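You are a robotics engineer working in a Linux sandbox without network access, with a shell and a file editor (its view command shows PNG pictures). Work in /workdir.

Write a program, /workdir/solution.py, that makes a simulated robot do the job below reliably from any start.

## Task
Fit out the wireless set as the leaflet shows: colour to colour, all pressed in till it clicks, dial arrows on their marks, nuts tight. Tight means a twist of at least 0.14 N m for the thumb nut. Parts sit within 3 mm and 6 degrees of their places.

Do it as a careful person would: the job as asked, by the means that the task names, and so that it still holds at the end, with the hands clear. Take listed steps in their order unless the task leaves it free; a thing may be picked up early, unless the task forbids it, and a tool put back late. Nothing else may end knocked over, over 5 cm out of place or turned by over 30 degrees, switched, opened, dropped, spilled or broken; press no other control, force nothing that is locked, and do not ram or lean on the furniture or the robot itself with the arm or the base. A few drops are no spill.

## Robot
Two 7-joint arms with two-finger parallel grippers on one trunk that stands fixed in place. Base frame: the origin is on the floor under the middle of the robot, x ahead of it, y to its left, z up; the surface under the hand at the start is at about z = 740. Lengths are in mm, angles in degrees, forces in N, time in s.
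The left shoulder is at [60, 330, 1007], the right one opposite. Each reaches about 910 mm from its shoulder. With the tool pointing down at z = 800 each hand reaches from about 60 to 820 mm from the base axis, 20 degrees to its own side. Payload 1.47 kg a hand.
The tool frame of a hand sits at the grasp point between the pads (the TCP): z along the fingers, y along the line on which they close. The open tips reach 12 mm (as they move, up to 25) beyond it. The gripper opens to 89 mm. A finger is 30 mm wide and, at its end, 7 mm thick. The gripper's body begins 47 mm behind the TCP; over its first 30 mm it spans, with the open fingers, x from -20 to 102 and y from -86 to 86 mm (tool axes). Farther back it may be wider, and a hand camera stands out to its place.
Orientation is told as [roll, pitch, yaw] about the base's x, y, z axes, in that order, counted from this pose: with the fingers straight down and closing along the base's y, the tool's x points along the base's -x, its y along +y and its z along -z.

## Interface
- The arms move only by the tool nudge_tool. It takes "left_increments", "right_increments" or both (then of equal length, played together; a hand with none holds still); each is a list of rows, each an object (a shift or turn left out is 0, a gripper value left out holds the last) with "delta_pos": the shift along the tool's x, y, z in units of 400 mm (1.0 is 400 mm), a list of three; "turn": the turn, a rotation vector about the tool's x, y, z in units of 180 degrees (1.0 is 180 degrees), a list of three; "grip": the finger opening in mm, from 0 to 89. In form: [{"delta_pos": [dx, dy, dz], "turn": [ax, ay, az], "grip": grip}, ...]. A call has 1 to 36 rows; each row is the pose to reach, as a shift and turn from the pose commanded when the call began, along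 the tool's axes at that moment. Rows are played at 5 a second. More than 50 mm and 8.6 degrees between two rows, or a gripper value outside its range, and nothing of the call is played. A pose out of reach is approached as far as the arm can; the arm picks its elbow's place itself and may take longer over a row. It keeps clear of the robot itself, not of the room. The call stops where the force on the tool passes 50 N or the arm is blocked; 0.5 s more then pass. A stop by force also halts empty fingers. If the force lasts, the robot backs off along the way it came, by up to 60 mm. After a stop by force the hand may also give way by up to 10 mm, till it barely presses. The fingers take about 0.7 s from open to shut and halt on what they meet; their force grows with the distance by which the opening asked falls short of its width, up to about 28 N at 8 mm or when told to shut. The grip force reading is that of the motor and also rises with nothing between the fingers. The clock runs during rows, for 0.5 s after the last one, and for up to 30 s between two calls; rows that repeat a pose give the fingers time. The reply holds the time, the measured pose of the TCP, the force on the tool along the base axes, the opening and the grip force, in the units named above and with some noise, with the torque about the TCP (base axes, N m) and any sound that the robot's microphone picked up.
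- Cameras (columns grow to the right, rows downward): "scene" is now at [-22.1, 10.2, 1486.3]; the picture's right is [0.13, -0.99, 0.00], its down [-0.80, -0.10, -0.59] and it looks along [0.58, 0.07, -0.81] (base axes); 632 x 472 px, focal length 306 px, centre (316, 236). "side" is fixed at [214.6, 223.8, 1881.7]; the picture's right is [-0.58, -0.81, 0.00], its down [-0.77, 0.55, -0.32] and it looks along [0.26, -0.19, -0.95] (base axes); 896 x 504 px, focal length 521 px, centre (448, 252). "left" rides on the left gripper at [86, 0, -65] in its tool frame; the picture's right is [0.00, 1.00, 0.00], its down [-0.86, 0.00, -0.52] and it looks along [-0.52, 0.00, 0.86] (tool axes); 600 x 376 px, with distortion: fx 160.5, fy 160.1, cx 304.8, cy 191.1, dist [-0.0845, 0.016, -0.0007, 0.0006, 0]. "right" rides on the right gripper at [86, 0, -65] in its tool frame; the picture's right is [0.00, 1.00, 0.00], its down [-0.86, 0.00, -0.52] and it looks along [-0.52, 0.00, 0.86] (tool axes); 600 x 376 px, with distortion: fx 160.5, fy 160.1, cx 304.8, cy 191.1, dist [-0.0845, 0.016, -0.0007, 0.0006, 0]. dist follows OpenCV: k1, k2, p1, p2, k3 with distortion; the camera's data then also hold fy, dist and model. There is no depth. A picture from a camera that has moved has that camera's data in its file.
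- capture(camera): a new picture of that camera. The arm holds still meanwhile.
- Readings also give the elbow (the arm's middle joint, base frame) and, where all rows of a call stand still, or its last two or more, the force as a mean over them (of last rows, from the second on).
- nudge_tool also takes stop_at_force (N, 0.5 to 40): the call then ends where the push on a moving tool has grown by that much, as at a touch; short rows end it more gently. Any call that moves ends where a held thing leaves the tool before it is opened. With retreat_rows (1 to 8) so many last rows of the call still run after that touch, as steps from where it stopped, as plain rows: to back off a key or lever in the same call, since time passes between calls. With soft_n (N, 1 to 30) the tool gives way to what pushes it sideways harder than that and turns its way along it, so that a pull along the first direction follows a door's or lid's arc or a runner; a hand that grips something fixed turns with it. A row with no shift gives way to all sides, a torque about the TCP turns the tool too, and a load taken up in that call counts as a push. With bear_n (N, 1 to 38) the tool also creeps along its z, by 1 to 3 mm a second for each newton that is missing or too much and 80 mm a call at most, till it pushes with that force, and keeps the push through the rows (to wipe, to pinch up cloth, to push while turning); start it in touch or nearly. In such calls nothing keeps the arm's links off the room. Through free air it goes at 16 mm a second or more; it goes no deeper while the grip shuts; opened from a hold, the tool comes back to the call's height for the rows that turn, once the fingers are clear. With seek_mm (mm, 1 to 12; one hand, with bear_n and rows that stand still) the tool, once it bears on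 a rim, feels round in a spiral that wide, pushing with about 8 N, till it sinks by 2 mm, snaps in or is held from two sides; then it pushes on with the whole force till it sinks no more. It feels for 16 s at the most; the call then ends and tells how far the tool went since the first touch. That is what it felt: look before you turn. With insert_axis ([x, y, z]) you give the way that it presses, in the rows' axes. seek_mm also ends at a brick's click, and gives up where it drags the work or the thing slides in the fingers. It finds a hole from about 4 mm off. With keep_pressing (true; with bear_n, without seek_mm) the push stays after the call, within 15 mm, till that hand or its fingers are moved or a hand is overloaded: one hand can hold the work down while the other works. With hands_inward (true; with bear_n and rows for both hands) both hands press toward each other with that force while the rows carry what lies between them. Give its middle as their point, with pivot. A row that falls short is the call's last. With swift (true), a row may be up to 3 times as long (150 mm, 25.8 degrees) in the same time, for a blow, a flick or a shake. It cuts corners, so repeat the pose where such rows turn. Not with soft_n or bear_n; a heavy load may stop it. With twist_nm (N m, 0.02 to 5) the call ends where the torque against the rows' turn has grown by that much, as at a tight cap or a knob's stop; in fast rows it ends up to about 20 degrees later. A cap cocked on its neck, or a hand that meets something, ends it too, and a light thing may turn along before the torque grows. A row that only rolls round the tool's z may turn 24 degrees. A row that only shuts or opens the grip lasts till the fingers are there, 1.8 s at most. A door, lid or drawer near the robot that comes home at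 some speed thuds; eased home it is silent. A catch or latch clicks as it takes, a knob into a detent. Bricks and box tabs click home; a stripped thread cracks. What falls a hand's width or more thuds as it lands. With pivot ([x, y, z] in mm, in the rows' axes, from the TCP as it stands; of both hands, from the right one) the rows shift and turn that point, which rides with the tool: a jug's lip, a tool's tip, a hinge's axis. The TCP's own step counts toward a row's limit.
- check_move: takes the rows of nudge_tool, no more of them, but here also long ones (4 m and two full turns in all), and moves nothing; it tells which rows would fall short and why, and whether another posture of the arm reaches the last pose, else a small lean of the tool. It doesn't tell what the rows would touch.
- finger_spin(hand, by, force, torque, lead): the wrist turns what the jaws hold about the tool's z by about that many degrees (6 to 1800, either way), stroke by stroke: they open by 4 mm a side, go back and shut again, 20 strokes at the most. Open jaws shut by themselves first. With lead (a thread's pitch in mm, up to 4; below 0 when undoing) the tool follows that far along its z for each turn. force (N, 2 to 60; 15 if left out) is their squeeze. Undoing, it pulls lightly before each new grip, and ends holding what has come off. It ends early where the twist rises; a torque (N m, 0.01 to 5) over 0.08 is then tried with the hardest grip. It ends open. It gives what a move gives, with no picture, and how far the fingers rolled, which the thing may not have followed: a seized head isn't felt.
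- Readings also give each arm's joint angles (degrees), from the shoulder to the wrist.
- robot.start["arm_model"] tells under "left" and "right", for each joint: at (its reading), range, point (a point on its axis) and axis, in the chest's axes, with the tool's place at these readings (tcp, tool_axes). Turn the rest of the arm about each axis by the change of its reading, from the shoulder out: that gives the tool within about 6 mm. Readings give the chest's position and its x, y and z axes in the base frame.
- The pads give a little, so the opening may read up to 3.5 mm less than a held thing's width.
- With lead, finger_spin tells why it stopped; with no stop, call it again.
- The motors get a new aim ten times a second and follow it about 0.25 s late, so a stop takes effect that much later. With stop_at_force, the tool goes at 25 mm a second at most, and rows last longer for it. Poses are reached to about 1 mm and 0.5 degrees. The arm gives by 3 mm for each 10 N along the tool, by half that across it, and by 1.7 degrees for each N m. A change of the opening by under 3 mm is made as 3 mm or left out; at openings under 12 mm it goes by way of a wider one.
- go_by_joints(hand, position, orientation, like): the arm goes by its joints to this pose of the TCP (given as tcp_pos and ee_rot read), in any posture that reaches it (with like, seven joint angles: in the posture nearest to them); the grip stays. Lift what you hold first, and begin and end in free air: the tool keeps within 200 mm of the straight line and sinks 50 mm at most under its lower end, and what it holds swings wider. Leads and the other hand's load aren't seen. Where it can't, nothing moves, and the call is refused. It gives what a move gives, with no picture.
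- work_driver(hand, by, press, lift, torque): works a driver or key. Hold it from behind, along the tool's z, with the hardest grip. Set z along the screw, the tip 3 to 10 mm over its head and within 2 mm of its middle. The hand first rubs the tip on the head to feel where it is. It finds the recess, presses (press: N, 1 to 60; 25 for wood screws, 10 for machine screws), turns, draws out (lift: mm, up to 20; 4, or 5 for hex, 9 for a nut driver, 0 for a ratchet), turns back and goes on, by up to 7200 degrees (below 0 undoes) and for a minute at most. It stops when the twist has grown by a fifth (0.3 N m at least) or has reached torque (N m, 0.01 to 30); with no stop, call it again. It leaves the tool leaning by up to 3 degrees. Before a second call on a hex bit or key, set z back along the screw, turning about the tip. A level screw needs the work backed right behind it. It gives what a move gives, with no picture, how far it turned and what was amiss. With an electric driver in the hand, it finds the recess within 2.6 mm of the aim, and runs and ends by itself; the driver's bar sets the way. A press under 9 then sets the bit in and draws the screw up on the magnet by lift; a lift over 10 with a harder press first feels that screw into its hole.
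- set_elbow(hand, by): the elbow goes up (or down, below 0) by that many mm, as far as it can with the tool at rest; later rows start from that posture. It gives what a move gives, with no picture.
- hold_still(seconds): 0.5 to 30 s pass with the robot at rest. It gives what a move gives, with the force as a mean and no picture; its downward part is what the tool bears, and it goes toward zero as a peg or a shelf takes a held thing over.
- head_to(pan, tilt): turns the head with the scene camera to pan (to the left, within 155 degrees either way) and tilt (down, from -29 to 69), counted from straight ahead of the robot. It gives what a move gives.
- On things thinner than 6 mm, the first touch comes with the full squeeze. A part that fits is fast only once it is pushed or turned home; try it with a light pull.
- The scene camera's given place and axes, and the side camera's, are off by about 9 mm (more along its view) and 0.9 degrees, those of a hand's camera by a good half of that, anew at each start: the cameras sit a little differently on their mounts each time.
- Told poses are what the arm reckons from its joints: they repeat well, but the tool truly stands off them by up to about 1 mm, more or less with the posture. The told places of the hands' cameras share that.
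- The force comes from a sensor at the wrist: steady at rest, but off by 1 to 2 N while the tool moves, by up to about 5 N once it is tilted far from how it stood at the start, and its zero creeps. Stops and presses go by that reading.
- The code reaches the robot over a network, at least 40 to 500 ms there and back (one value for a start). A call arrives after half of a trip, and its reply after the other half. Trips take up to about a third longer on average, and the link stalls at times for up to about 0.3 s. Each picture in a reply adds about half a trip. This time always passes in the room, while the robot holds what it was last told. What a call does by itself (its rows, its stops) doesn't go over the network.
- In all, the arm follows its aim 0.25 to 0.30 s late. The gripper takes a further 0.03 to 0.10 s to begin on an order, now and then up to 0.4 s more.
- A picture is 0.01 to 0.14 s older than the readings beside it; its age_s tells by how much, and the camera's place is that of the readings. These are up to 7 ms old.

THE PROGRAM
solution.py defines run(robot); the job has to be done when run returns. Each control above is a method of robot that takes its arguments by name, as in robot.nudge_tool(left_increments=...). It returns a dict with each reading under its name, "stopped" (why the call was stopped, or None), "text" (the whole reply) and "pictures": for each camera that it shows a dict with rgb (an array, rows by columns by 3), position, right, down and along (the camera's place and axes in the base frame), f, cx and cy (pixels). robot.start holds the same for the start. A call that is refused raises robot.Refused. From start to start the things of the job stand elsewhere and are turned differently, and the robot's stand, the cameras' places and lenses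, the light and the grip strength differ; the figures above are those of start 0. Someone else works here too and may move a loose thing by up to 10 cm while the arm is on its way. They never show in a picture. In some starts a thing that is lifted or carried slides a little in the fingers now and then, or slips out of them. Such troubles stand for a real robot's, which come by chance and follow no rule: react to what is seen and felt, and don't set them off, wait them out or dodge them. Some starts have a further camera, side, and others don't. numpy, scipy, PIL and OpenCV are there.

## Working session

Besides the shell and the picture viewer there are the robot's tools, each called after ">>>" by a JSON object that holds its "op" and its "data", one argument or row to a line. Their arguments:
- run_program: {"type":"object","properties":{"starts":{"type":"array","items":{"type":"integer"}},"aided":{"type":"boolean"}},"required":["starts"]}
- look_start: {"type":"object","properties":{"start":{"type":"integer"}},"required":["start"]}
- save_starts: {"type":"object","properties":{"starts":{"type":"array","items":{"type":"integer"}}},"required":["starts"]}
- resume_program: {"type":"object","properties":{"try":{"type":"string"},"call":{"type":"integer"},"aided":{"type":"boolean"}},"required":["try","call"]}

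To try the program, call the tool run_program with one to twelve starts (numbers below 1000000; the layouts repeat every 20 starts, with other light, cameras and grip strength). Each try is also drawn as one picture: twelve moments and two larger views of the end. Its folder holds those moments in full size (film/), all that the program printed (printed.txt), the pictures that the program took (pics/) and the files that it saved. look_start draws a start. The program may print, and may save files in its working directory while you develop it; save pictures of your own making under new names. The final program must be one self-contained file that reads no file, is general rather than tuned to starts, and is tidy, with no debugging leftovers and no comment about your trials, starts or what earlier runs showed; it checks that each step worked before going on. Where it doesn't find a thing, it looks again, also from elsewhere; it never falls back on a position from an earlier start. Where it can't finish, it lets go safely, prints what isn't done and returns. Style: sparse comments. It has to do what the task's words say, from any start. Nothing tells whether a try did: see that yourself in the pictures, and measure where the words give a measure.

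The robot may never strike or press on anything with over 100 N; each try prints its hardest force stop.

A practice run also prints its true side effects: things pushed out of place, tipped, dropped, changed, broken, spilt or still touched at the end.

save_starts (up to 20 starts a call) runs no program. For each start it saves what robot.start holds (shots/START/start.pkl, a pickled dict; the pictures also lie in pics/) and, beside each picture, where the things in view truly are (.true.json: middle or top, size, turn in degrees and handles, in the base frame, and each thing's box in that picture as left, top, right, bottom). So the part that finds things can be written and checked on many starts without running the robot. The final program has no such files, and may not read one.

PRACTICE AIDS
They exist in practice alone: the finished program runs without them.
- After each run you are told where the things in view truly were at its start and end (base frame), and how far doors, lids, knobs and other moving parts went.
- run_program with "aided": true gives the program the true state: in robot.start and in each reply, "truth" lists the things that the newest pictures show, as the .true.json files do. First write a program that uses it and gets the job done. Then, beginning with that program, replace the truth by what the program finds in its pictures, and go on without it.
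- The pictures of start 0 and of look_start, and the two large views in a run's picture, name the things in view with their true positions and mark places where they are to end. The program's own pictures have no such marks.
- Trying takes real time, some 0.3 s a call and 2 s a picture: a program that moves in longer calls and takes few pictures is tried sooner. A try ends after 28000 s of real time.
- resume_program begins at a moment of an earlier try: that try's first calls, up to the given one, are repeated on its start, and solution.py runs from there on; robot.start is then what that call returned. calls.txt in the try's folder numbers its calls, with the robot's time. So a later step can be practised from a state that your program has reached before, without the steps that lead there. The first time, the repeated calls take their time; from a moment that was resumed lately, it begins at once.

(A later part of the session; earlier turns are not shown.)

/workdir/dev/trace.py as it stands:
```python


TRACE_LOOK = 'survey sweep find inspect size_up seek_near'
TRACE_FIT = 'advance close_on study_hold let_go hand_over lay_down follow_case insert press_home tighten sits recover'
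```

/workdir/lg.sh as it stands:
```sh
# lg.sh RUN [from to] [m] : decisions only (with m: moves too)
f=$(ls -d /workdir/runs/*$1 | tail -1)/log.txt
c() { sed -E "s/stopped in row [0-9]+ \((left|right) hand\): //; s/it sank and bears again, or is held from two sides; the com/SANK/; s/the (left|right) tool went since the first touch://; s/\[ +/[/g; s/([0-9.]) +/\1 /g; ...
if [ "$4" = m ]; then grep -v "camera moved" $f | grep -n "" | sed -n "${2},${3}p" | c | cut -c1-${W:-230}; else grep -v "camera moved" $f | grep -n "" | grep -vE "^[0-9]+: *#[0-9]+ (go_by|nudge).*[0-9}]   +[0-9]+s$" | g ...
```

View /tmp/a.png

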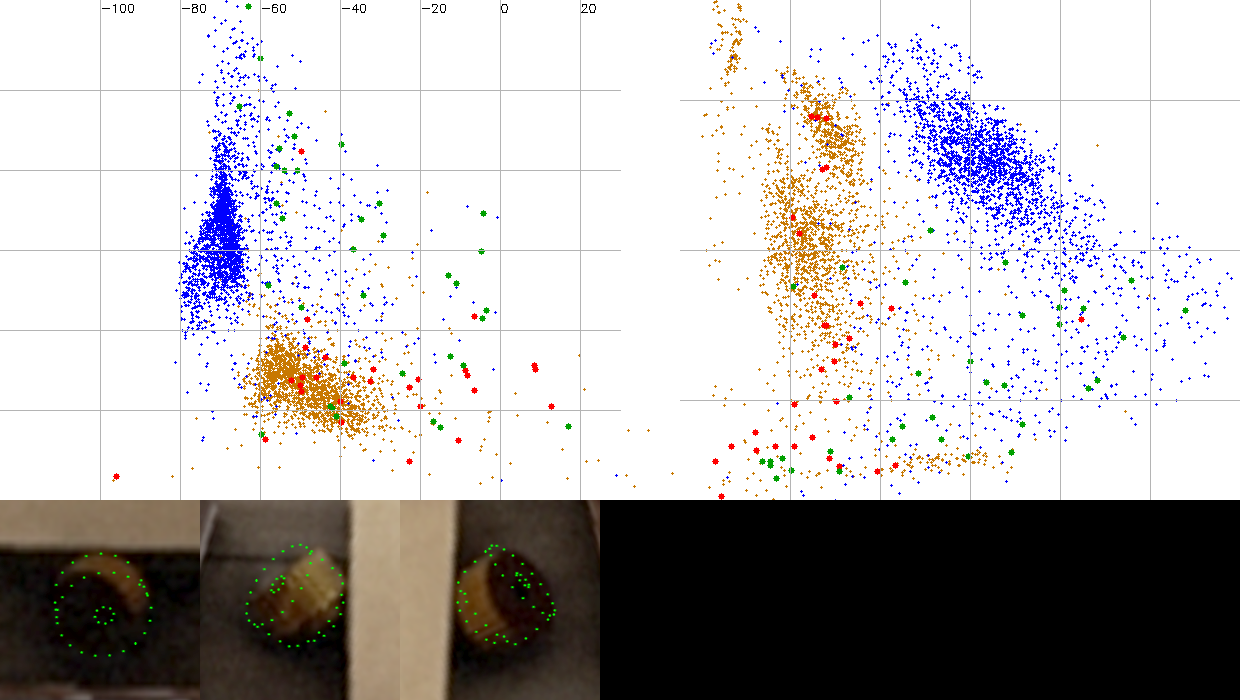

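```bash
cd /workdir && sed -n '137,160p' <(grep -v "camera moved" runs/009_start215/log.txt) | cut -c1-330 | grep -v "^ *[<>]" | sed -n 5,18p; grep -h "meet the robot" runs/009_start208/log.txt | head -2 | cut -c1-400; grep -h "saf\|stop_at_force': 38" runs/009*/log.txt | cut -c1-120
```

```text
  #146 nudge l t=254 [500.8 706.7 887.6] [ -0.  29. 180.] F [ 0.1 -0.4  0.5] g 88.9    2s
  #149 nudge l t=257 [400.7 706.  888.2] [ -0.  29. 180.] F [ 0.  -0.2  0.6] g 88.9    2s
  #152 nudge l t=259 [300.8 706.4 888.4] [ -0.  29. 180.] F [ 0.  -0.3  0.4] g 88.9    2s
  #155 nudge l t=262 [301.  525.6 887.8] [ -0.  29. 180.] F [ 0.2 -0.5  0.6] g 88.9    2s
  #158 nudge l t=265 [401.3 525.1 887.6] [ -0.  29. 180.] F [0.1 0.  0.5] g 88.9    2s
  #161 nudge l t=268 [501.1 525.6 888.3] [ -0.  29. 180.] F [-0.1 -0.1  0.3] g 88.9    1s
  #164 nudge l t=270 [601.1 525.6 888. ] [ -0.  29. 180.] F [ 0.1 -0.2  0.3] g 88.9    2s
  #167 nudge l t=273 [600.9 344.5 888. ] [ -0.  29. 180.] F [ 0.2 -0.4  0.4] g 88.9    2s
  #170 nudge l t=276 [500.7 344.4 887.6] [ -0.  29. 180.] F [ 0.1 -0.1  0.3] g 88.9    2s
  #173 nudge l t=278 [401.1 344.5 888. ] [ -0.  29. 180.] F [ 0.1 -0.4  0.4] g 88.9    2s
  #176 nudge l t=283 [324.6 345.  888.7] [  -0.   29. -180.] F [-0.1 -0.2  0.4] g 88.9   ['left hand out of reach, approached as far as the arm can: row 3 (row 3: joint 2, 4 at its end (1 is at the sho'] 3s
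  #179 go_by r t=288 [ 329.5 -440.6 1130.5] [ 0.  0. 60.] F [-0.2 -0.4  0.3] g 88.9    3s
  #180 go_by l t=290 [367.5 284.6 852.2] [ 10. -16. 151.] F [ 0.1 -0.6  0.7] g 88.9    2s
  #181 go_by l t=292 [ 429.5   -0.2 1081.4] [ -0.   0. 135.] F [ 0.4 -0.2  0.5] g 88.9    2s
  #81 nudge l t=143 [326.1 556.2 886.9] [   0.   29. -180.] F [-0.6 -0.1  0.1] g 88.7   ["right hand out of reach, approached as far as the arm can: row 2 (row 2: the arm would meet the robot's body; "] 1s
  #84 nudge l t=147 [320.9 514.1 887.8] [   0.   29. -180.] F [-0.2  0.1  0.1] g 88.7   ["right hand out of reach, approached as far as the arm can: row 1 (row 1: the arm would meet the robot's body; "] 3s
  #127 nudge l t=206 [676.2 266.8 938.2] [ -1.   1. 135.] F [-6.9  4.5 28.4] g 0.0 {'stop_at_force': 38}   9s
  #223 nudge l t=360 [678.  173.8 939.5] [   1.    1. -135.] F [-1.7 -1.5 26.6] g 0.0 {'stop_at_force': 38}   8s
  #172 nudge l t=253 [651.3 110.2 858.1] [   0.    1. -180.] F [-13.6   6.   29.7] g 0.0 {'stop_at_force': 38}  ['heard:
  #154 nudge r t=263 [508.  172.5 885.7] [  1.   0. -75.] F [-2.6 -3.2 24.6] g 0.0 {'stop_at_force': 38}   7s
  #115 nudge l t=203 [521.6 224.1 867.3] [  -0.   -0. -120.] F [-1.2  0.7  4.5] g 0.0 {'stop_at_force': 38} stopped in r
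  #96 nudge r t=161 [603.   53.7 861.5] [ -1.   1. 165.] F [-6.  -6.3 27.1] g 0.0 {'stop_at_force': 38}   10s
```

```bash
cd /workdir && grep -n "advance seat" runs/009_start205/log.txt | head -3 >/dev/null; W=190 bash lg.sh 205 | grep -A12 "advance seat cartridge" | head -16; W=170 bash lg.sh 205 1 400 m | grep -B7 "not caught" | head -9; W=200 bash lg.sh 203 | grep -E "size_up|best_spin|study_hold|insert|sits|SANK"
```

```text
118:> advance seat cartridge
119: > inspect <cartridge [566.8 -253.7 765.6] z[8 -100 0] x-175 s=0.68 | T-off [-0.8 -1.3 0.4] yaw=-86.0 tilt=4>
126:  < size_up True <cartridge [567.6 -254.1 766.8] z[9 -100 2] x-83 s=0.60 | T-off [-1.6 -0.9 -0.8] yaw=-86.0 tilt=4>
129: < route move 4.7 [grip right w12 [-17.9 0. 9. ] z[97 0 -26] x-0] -> [649.8 105.7 831. ] z[0 -100 0] x0 SEAT
137: ! close_on TROUBLE the cartridge was not caught
138:! advance TROUBLE the cartridge was not caught
141:> advance seat cartridge
142: > inspect <cartridge [567.6 -254.1 766.8] z[9 -100 2] x-83 s=0.60 | T-off [-0.6 -0.9 -0.8] yaw=-86.0 tilt=4>
148:  < size_up True <cartridge [568.9 -255.5 768.1] z[2 -100 -8] x93 s=0.61 | T-off [-1.9 0.5 -2.1] yaw=-86.0 tilt=4>
151: < route move 4.1 [grip right w12 [-17.9 -0. -9. ] z[97 0 26] x0] -> [649.8 105.7 831. ] z[0 100 0] x0 SEAT
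157: < close_on  <cartridge [568.9 -255.5 768.1] z[2 -100 -8] x93 s=0.61 | T-off [-0.9 1.5 -2.1] yaw=-87.0 tilt=4>
165:  < study_hold v162 right <cartridge [649.7 105.1 856.7] z[-1 100 0] x-20 s=0.61 | T-off [0.3 -1.1 -1.7] yaw=90.0 tilt=6>
167:  < follow_case [644.7 130.7 0. ] z[0 0 100] x-90
169:  #164 nudge r t=233 [649.7 101.3 849.4] [0. -15. 90.] F [-2.8 -2.1 2.8] g 12.0 {bear_n: 30, seek_mm: 3} SANK [ [-0.5, 4.3, -7.3]] 12s
170: < insert False right <cartridge [649.7 110. 831. ] z[0 100 1] x66 s=0.61 | T-off [0.3 -2. -1. ] yaw=90.0 tilt=6>
181:  #172 nudge l t=253 [651.3 110.2 858.1] [0. 1. -180.] F [-13.6 6. 29.7] g 0.0 {saf: 38}  [heard: snap] 8s
130: > close_on <cartridge [567.6 -254.1 766.8] z[9 -100 2] x-83 s=0.60 | T-off [-1.6 -0.9 -0.8] yaw=-86.0 tilt=4> grip right w12 [-17.9 0. 9. ] z[97 0 -26] x-0
131:  #138 go_by r t=194 [568.8 -274.1 828.7] [-0. -14. 95.] F [-0.4 -0.7 -0.2] g 88.8 2s
132:  #140 nudge r t=195 [568.2 -269. 806.8] [-0. -14. 95.] F [-0.2 -0.6 0.1] g 32.0 1s
133:  #141 nudge r t=197 [567.1 -263.1 784.6] [-0. -14. 95.] F [0. -0.1 -0.2] g 32.0 {saf: 7}   2s
134:  #142 nudge r t=198 [567.6 -263. 784.7] [0. -14. 95.] F [0.8 -0.1 0.4] g 18.8 3s
135:  #143 nudge r t=199 [567.6 -262.9 784.6] [0. -14. 95.] F [0. -0.4 0.4] g 32.4 2s
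136:  #144 nudge r t=200 [568.3 -274.2 828.3] [0. -14. 95.] F [-0.2 -0.5 -0.1] g 32.4 1s
137: ! close_on TROUBLE the cartridge was not caught
138:! advance TROUBLE the cartridge was not caught
50:  < size_up True <dial [626.1 -164. 768.1] z[1 2 100] x-62 s=0.53 | T-off [-0.1 -0. -1.1] yaw=-62.0 tilt=0>
52:  < best_spin [[626.1 -164. 768.1] z[1 2 100] x-62 0.53]
69:  < study_hold v90 right <dial [569.4 136.6 856.9] z[0 0 100] x-87 s=0.53 | T-off [-0.4 0.4 -0.9] yaw=-87.0 tilt=1>
73:  #92 nudge r t=165 [569.3 137.1 851. ] [-0. 15. -143.] F [-1.1 -0.3 0.7] g 34.0 {bear_n: 30, seek_mm: 3} SANK [ [0.1, -0.1, -1.5], heard: snap] 19s
74: < insert True right <dial [569.5 137.2 833.2] z[0 0 100] x-87 s=0.53 | T-off [0.5 -0.2 -1.2] yaw=-87.0 tilt=0>
84: < sits True <dial [568.9 136.4 832.3] z[1 0 100] x-87 s=0.43 | T-off [1.1 0.6 -0.3] yaw=-87.0 tilt=0>
96:  < size_up True <dial [680. -274. 759.6] z[-2 -34 94] x-106 s=0.43 | T-off [1. -1. -0.6] yaw=-104.0 tilt=16>
98:  < best_spin [[680. -274. 759.6] z[-2 -34 94] x-99 0.44]
116:  < study_hold v122 right <dial [572.1 61.7 857.6] z[0 1 100] x-88 s=0.43 | T-off [-0.1 -0.7 -0.6] yaw=-92.0 tilt=4>
120:  #124 nudge r t=230 [573.2 62.2 849.9] [-1. 1. -112.] F [-0.1 1.2 0.3] g 34.8 {bear_n: 30, seek_mm: 3} SANK [ [0.0, -0.3, -2.1], heard: snap] 25s
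121: < insert True right <dial [573.1 62.5 832.4] z[1 -1 100] x-88 s=0.43 | T-off [-0.1 -0.5 -0.4] yaw=-93.0 tilt=0>
131: < sits True <dial [572.3 61.8 833.1] z[2 1 100] x-89 s=0.46 | T-off [0.7 0.2 -1.1] yaw=-93.0 tilt=0>
```

```bash
cd /workdir && wc -l src/*.py && cat mk.sh
```

```text
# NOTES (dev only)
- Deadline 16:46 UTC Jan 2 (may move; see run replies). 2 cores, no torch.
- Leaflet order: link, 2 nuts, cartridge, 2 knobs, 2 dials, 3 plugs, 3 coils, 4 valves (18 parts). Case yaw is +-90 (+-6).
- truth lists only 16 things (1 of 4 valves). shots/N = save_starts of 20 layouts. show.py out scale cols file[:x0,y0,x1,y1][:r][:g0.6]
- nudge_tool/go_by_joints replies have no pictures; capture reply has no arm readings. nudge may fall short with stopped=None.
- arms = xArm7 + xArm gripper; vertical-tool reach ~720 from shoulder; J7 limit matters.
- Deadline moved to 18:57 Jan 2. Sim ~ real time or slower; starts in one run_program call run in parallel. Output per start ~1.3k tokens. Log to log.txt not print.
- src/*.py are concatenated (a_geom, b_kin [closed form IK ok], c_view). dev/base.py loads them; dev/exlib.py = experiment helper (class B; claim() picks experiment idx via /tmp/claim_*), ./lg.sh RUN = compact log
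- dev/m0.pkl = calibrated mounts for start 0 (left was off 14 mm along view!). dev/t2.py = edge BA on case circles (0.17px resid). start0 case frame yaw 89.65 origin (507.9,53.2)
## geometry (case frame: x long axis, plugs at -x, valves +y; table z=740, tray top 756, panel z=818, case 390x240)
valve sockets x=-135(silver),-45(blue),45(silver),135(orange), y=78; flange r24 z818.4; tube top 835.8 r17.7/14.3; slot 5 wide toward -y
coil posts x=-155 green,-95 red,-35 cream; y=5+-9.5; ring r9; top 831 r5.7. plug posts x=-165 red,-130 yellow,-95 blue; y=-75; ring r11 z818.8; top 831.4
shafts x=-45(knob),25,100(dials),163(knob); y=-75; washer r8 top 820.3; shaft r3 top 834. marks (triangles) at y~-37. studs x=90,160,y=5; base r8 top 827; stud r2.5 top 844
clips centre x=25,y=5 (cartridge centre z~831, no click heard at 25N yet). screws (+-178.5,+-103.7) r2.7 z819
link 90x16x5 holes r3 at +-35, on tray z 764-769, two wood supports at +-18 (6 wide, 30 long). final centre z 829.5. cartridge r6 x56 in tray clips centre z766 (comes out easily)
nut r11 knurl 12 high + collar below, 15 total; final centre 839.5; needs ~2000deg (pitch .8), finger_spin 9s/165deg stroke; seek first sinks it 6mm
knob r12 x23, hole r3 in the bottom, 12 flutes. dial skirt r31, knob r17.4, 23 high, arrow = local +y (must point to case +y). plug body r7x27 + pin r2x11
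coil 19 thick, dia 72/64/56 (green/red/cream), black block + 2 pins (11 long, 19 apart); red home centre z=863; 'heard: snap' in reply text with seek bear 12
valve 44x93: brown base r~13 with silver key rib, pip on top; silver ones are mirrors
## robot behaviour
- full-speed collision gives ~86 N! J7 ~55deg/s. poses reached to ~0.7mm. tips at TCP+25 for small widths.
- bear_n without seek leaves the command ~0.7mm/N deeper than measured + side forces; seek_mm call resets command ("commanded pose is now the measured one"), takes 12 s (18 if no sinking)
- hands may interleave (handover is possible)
gripper (tool frame): pad 30 wide x37 long, 7 thick at tip(9 from 10 back); tip(w)=12+sqrt(55^2-(35.5-(89-w)/2)^2)-42; knuckle z -18..-45, y w/2-2..w/2+17; linkage corner z-50,y=w/2+40;
 body z<-47: y+-48, x+-20 widening to +-38 at z-140; camera = 20mm cube centred (91.7,0,-74.4) on a stalk => camera-low tilt up to ~42deg on a table, camera-high ~65
    99 src/a_geom.py
    66 src/b_kin.py
    88 src/c_solid.py
    85 src/d_view.py
   128 src/e_case.py
   136 src/f_shape.py
    93 src/g_fit.py
   127 src/h_room.py
   204 src/i_find.py
   179 src/j_arm.py
   120 src/k_grasp.py
   145 src/l_plan.py
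   226 src/m_look.py
   272 src/n_job.py
  1968 total
# mk.sh [SUBSETS expr | clean]
cd /workdir; rm -f /tmp/claim_*
cat src/*.py > solution.py
if [ "$1" != clean ]; then (cat dev/trace.py; echo "SUBSETS = ${1:-None}"; cat dev/wrap.py) >> solution.py; fi
python -c "import ast;ast.parse(open('solution.py').read())"; wc -l solution.py
```

```bash
cd /workdir && cat src/a_geom.py src/b_kin.py src/c_solid.py src/d_view.py
```

```text
"""Fit out the wireless set: link, nuts, cartridge, knobs, dials, plugs, coils, valves."""
import itertools
from contextlib import suppress
from dataclasses import dataclass, field
from functools import cached_property

import cv2
import numpy as np
from scipy import ndimage
from scipy.optimize import least_squares
from scipy.spatial.transform import Rotation

X, Y, Z = np.eye(3)
HANDS = ("left", "right")
TOOL_DOWN = np.diag([-1.0, 1.0, -1.0])


# ---------------------------------------------------------------- geometry

def unit(v):
    v = np.asarray(v, float)
    return v / np.maximum(np.linalg.norm(v, axis=-1, keepdims=True), 1e-12)


def dot(a, b):
    return np.sum(np.multiply(a, b), axis=-1)


def wrap(degrees, period=360.0):
    return (degrees + period / 2) % period - period / 2


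def spin(axis, degrees):
    """Rotation matrices about unit axes; both arguments broadcast."""
    axis, angle = np.asarray(axis, float), np.radians(degrees)[..., None, None]
    cross = np.cross(np.eye(3), axis[..., None, :])
    return np.eye(3) + np.sin(angle) * cross + (1 - np.cos(angle)) * (cross @ cross)


def turned(rot, v):
    return np.einsum("...ij,...j->...i", rot, v)


def angle_about(axis, a, b):
    return np.degrees(np.arctan2(dot(axis, np.cross(a, b)), dot(a, b) - dot(axis, a) * dot(axis, b)))


def angle_between(a, b):
    return np.degrees(np.arccos(np.clip(dot(unit(a), unit(b)), -1, 1)))


def align(a, b):
    """The least rotation that takes direction a to direction b."""
    return spin(unit(np.cross(a, b) + 1e-9 * X), angle_between(a, b))


def pose(rot=None, pos=(0, 0, 0)):
    rot, pos = np.eye(3) if rot is None else np.asarray(rot), np.asarray(pos, float)
    out = np.zeros(np.broadcast_shapes(rot.shape[:-2], pos.shape[:-1]) + (4, 4))
    out[..., :3, :3], out[..., :3, 3], out[..., 3, 3] = rot, pos, 1
    return out


def inverse(frame):
    back = np.swapaxes(frame[..., :3, :3], -1, -2)
    return pose(back, -turned(back, frame[..., :3, 3]))


def carry(frame, points):
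    return np.asarray(points) @ np.swapaxes(frame[..., :3, :3], -1, -2) + frame[..., None, :3, 3]


def shifted(frame, shift):
    return pose(frame[..., :3, :3], frame[..., :3, 3] + shift)


def twist(six):
    """A pose from a shift (mm) and a rotation vector (degrees)."""
    return pose(Rotation.from_rotvec(six[3:], degrees=True).as_matrix(), six[:3])


def untwist(frame):
    return np.r_[frame[:3, 3], Rotation.from_matrix(frame[:3, :3]).as_rotvec(degrees=True)]


def between(a, b, share):
    return a @ twist(untwist(inverse(a) @ b) * share)


def from_angles(angles):
    return Rotation.from_euler("xyz", angles, degrees=True).as_matrix() @ TOOL_DOWN


def to_angles(rot):
    m = rot @ TOOL_DOWN
    yaw = np.degrees(np.arctan2(m[1, 0], m[0, 0]))
    m = spin(Z, -yaw) @ m
    return [float(np.degrees(np.arctan2(-m[1, 2], m[1, 1]))), float(np.degrees(np.arctan2(-m[2, 0], m[0, 0]))), float(yaw)]


# ---------------------------------------------------------------- arm kinematics

class Kinematics:
    """Forward and closed-form inverse kinematics of a 7-joint arm with a ball shoulder."""

    def __init__(self, model, chest):
        points, axes, frame = [], [], chest
        for point, axis, at in zip(model["point"], unit(model["axis"]), model["at"]):
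            points.append(carry(frame, [point])[0])
            axes.append(frame[:3, :3] @ axis)
            frame = frame @ self.hinge(np.array(point), axis, -at)
        self.points, self.axes = np.array(points), np.array(axes)
        self.tool = frame @ pose(Rotation.from_matrix(np.array(model["tool_axes"]).T).as_matrix(), model["tcp"])
        self.low, self.high = np.array(model["range"], float).T
        self.shoulder = self.points[0]

    @staticmethod
    def hinge(point, axis, degrees):
        rot = spin(axis, degrees)
        return pose(rot, point - rot @ point)

    def forward(self, q):
        """Tool poses and the seven joints' places for joint angles q[..., 7]."""
        q, frame, places = np.asarray(q, float), np.eye(4), []
        for k in range(7):
            frame = frame @ self.hinge(self.points[k], self.axes[k], q[..., k])
            places.append(turned(frame[..., :3, :3], self.points[k]) + frame[..., :3, 3])
        return frame @ self.tool, np.stack(places, axis=-2)

    def postures(self, tools, step=10.0):
        """All postures for tool poses [n, 4, 4], the last joint sampled: pose index, angles, slack in reach."""
        w, p = self.axes, self.points
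        rolls = np.arange(self.low[6] + 5, self.high[6] - 4, step)
        rest = (tools @ inverse(self.tool))[:, None] @ self.hinge(p[6], w[6], -rolls)
        reach = turned(rest[..., :3, :3], p[4]) + rest[..., :3, 3] - self.shoulder
        upper, fore = self.shoulder - p[3], p[4] - p[3]
        a, b, span = np.linalg.norm(upper), np.linalg.norm(fore), np.linalg.norm(reach, axis=-1)
        index, k = np.nonzero((span < a + b - 1) & (span > 150))
        rest, reach, span, q7 = rest[index, k, :3, :3], reach[index, k], span[index, k], rolls[k]
        middle, folded = (self.low + self.high) / 2, angle_about(w[3], fore, upper)
        q4 = folded + np.sign(wrap(middle[3] - folded)) * np.degrees(np.arccos((a * a + b * b - span ** 2) / (2 * a * b)))
        bend, line, axis6 = spin(w[3], q4), unit(reach), rest @ w[5]
        base = align(bend @ fore - upper, line)
        axis5 = turned(base, bend @ w[4])
        along = dot(axis5, line) * dot(axis6, line)
        c, s = dot(axis5, axis6) - along, dot(np.cross(line, axis5), axis6)
        ratio = -along / np.maximum(np.hypot(c, s), 1e-9)
        found = []
        for side, lean in itertools.product((1, -1), (1, -1)):
            ball = spin(line, np.degrees(np.arctan2(s, c) + side * np.arccos(np.clip(ratio, -1, 1)))) @ base
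            q2 = lean * angle_between(ball @ w[2], w[2])
            tip = spin(w[1], q2)
            q1 = angle_about(w[0], tip @ w[2], ball @ w[2])
            q3 = angle_about(w[2], w[1], turned(np.swapaxes(spin(w[0], q1) @ tip, 1, 2), ball @ w[1]))
            wrist = np.swapaxes(ball @ bend, 1, 2) @ rest
            q5 = angle_about(w[4], w[5], wrist @ w[5])
            q6 = angle_about(w[5], w[4], turned(spin(w[4], -q5), wrist @ w[4]))
            q = wrap(np.c_[q1, q2, q3, q4, q5, q6, q7] - middle) + middle
            good = (np.abs(ratio) <= 1) & (self.margin(q) > 0)
            found.append((index[good], q[good], (a + b - span)[good]))
        return [np.concatenate(column) for column in zip(*found)]

    def margin(self, q):
        return np.min(np.minimum(q - self.low, self.high - q), axis=-1)

# ---------------------------------------------------------------- solids

class Solids:
    """A set of boxes and cylinders (about their z), for clearance and for lines of sight."""

    def __init__(self, frames=(), halves=(), rounded=()):
        self.frames = np.array(frames, float).reshape(-1, 4, 4)
        self.halves = np.array(halves, float).reshape(-1, 3)
        self.rounded = np.array(rounded, bool)

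    def __add__(self, other):
        return Solids(np.r_[self.frames, other.frames], np.r_[self.halves, other.halves], np.r_[self.rounded, other.rounded])

    def __getitem__(self, keep):
        return Solids(self.frames[keep], self.halves[keep], self.rounded[keep])

    def moved(self, frame):
        return Solids(frame @ self.frames, self.halves, self.rounded)

    def grown(self, by):
        return Solids(self.frames, np.maximum(self.halves + by, 0.01), self.rounded)

    def local(self, points):
        back = inverse(self.frames)
        flat = np.reshape(points, (-1, 3)).astype(np.float32)
        return [flat @ back[:, k, :3].T.astype(np.float32) + back[:, k, 3].astype(np.float32) for k in range(3)]

    def distances(self, points):
        x, y, z = np.abs(self.local(points))
        halves = self.halves.astype(np.float32)
        x, y = np.where(self.rounded, np.hypot(x, y), x) - halves[:, 0], np.where(self.rounded, np.float32(-1e4), y - halves[:, 1])
        z = z - halves[:, 2]
        deepest = np.maximum(np.maximum(x, y), z)
        outside = np.sqrt(np.maximum(x, 0) ** 2 + np.maximum(y, 0) ** 2 + np.maximum(z, 0) ** 2)
        return (outside + np.minimum(deepest, 0)).reshape(np.shape(points)[:-1] + (len(halves),))

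    def distance(self, points):
        flat, size = np.reshape(points, (-1, 3)), 100000 // (len(self.halves) + 1)
        nearest = [self.distances(flat[k:k + size]).min(axis=-1, initial=1e3) for k in range(0, len(flat) + 1, size)]
        return np.concatenate(nearest).reshape(np.shape(points)[:-1])

    def near(self, point, reach):
        return self[self.distances(point) < reach]

    def hide(self, points, eye):
        """Whether a solid lies between each point and the eye."""
        start, end = np.array(self.local(points)), np.array(self.local(eye))
        way = end - start + 1e-6
        edges = np.array([(side * self.halves.T[:, None] - start) / way for side in (-1, 1)])
        enter, leave = edges.min(axis=0), edges.max(axis=0)
        a, b = np.sum(way[:2] ** 2, axis=0), np.sum(way[:2] * start[:2], axis=0)
        root = b * b - a * (np.sum(start[:2] ** 2, axis=0) - self.halves[:, 0] ** 2)
        half = np.sqrt(np.maximum(root, 0))
        enter[:2] = np.where(self.rounded, (-b - half) / a, enter[:2])
        leave[:2] = np.where(self.rounded, (-b + half) / a, leave[:2])
        hit = np.maximum(enter.max(axis=0), 0) < np.minimum(leave.min(axis=0), 1)
        return hit.any(axis=1).reshape(np.shape(points)[:-1])


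def box(xs, ys, zs):
    low, high = np.sort([xs, ys, zs], axis=1).T
    return Solids([pose(pos=(low + high) / 2)], [(high - low) / 2], [False])


def post(radius, bottom, top, x=0.0, y=0.0):
    return Solids([pose(pos=[x, y, (bottom + top) / 2])], [[radius, radius, (top - bottom) / 2]], [True])


def union(solids):
    return sum(solids, Solids())


def tip_reach(width):
    """How far the finger tips stand beyond the TCP at this opening."""
    return np.sqrt(55.0 ** 2 - (35.5 - (89 - width) / 2) ** 2) - 30


def gripper_solids(width):
    tip, half = tip_reach(width), width / 2
    solids = box((-21, 21), (-49, 49), (-140, -47))
    for side in (-1, 1):
        solids += box((-15, 15), (side * half, side * (half + 8)), (tip - 42, tip))
        solids += box((-13, 13), (side * (half - 1), side * (half + 17)), (tip - 70, tip - 42))
        solids += box((-10, 10), (side * half, side * (half + 29)), (-75, tip - 53))
        solids += box((-10, 10), (side * half, side * (half + 42)), (-75, tip - 63))
    return solids


# ---------------------------------------------------------------- cameras

# hue and its leeway (degrees), least and most saturation, least and most lightness; all against plain steel
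TONES = {
    "none": (0, 999, 9, 9, 9, 9), "red": (0, 16, 0.5, 9, -9, 9), "blue": (111, 26, 0.24, 9, -9, 9), "green": (-128, 24, 0.3, 9, -9, 9),
    "yellow": (-82, 9, 0.38, 9, -1.4, 9), "brass": (-65, 13, 0.39, 9, -9, 9), "orange": (-46, 12, 0.46, 9, -1.5, 9),
    "copper": (-37, 10, 0.42, 9, -1.6, 9), "cream": (0, 999, -1, 0.15, -0.85, 9), "silver": (0, 999, -1, 0.125, -9, 9),
    "black": (0, 999, -1, 0.14, -9, -0.6), "hole": (0, 999, -1, 9, -9, -0.7), "brown": (-18, 19, 0.14, 0.6, -9, -0.75),
    "pine": (-59, 13, 0.13, 0.42, -0.55, 9), "wood": (-45, 30, 0.11, 0.45, -9, 9), "white": (0, 999, -1, 0.2, -0.7, 9)}
PAINTS, TONE_TABLE = list(TONES), np.array(list(TONES.values()), np.float32).T


def tone(rgb):
    red, green, blue = np.moveaxis(np.log(rgb + np.float32(10)), -1, 0)
    return np.array([(red + green + blue) / 3, red - green, blue - green])


def ramp(value, width):
    return np.clip(0.5 + value / width, 0, 1)


@dataclass(eq=False)
class Camera:
    """How a camera sits off its told place, and the tone in which it shows steel."""
    mount: np.ndarray = field(default_factory=pose)
    steel: tuple = (5.0, 0.0, 0.0)


class View:
    def __init__(self, camera, picture, tool, width):
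        axes = np.column_stack([picture["right"], picture["down"], picture["along"]])
        self.told = pose(Rotation.from_matrix(axes).as_matrix(), picture["position"])
        self.camera, self.tool, self.gripper = camera, tool, gripper_solids(width).grown(1.0).moved(tool)
        self.image = np.asarray(picture["rgb"], np.uint8)
        self.focus = np.array([picture["f"], picture.get("fy", picture["f"])], float)
        self.centre = np.array([picture["cx"], picture["cy"]], float) - 0.5
        self.lens = np.array(picture.get("dist", np.zeros(5)), float)

    @property
    def frame(self):
        return self.told @ self.camera.mount

    @property
    def eye(self):
        return self.frame[:3, 3]

    def project(self, points):
        frame = self.frame
        local = (points - frame[:3, 3]) @ frame[:3, :3]
        depth = np.maximum(local[..., 2], 1e-3)
        x, y = np.clip(local[..., 0] / depth, -5, 5), np.clip(local[..., 1] / depth, -5, 5)
        k1, k2, p1, p2, k3 = self.lens
        r2 = x * x + y * y
        gain = 1 + r2 * (k1 + r2 * (k2 + r2 * k3))
        u = x * gain + 2 * p1 * x * y + p2 * (r2 + 2 * x * x)
        v = y * gain + 2 * p2 * x * y + p1 * (r2 + 2 * y * y)
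        return np.stack([u, v], axis=-1) * self.focus + self.centre

    def shows(self, points, cover=Solids()):
        """Whether points lie in the picture, hidden neither by the cover nor by the camera's own gripper."""
        pixels, size = self.project(points), np.array(self.image.shape[1::-1])
        good = (unit(points - self.eye) @ self.frame[:3, 2] > 0.3) & np.all((pixels > 4) & (pixels < size - 5), axis=-1)
        good[good] = ~(cover + self.gripper).hide(points[good], self.eye)
        return good

    def sample(self, pixels):
        flat = np.asarray(pixels, np.float32).reshape(-1, 2)
        grid = np.r_[flat, np.zeros((1024 - len(flat) % 1024, 2), np.float32)].reshape(-1, 1024, 2)
        values = cv2.remap(self.image, grid, None, cv2.INTER_LINEAR, borderMode=cv2.BORDER_REPLICATE)
        return values.reshape(-1, 3)[:len(flat)].reshape(np.shape(pixels)[:-1] + (3,)).astype(np.float32)

    def tones(self, pixels):
        return [layer - np.float32(steel) for layer, steel in zip(tone(self.sample(pixels)), self.camera.steel)]

    def paint(self, pixels, paints):
        """How well, from 0 to 1, the pixels have these paints (indices into PAINTS)."""
        light, a, b = self.tones(pixels)
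        hue, saturation = np.degrees(np.arctan2(b, a)), np.hypot(a, b)
        middle, leeway, pale, vivid, dark, bright = TONE_TABLE[:, paints]
        tint = 0.22 * np.clip(-light, 0, 0.7) * ramp(0.012 - 0.8 * a - 0.6 * b, 0.03)  # wood colours cream in the shade
        vivid = vivid + tint * (paints == PAINTS.index("cream"))
        return (ramp(leeway - np.abs(hue - middle), 10) * ramp(np.minimum(saturation - pale, vivid - saturation), 0.1)
                * ramp(np.minimum(light - dark, bright - light), 0.6))
```

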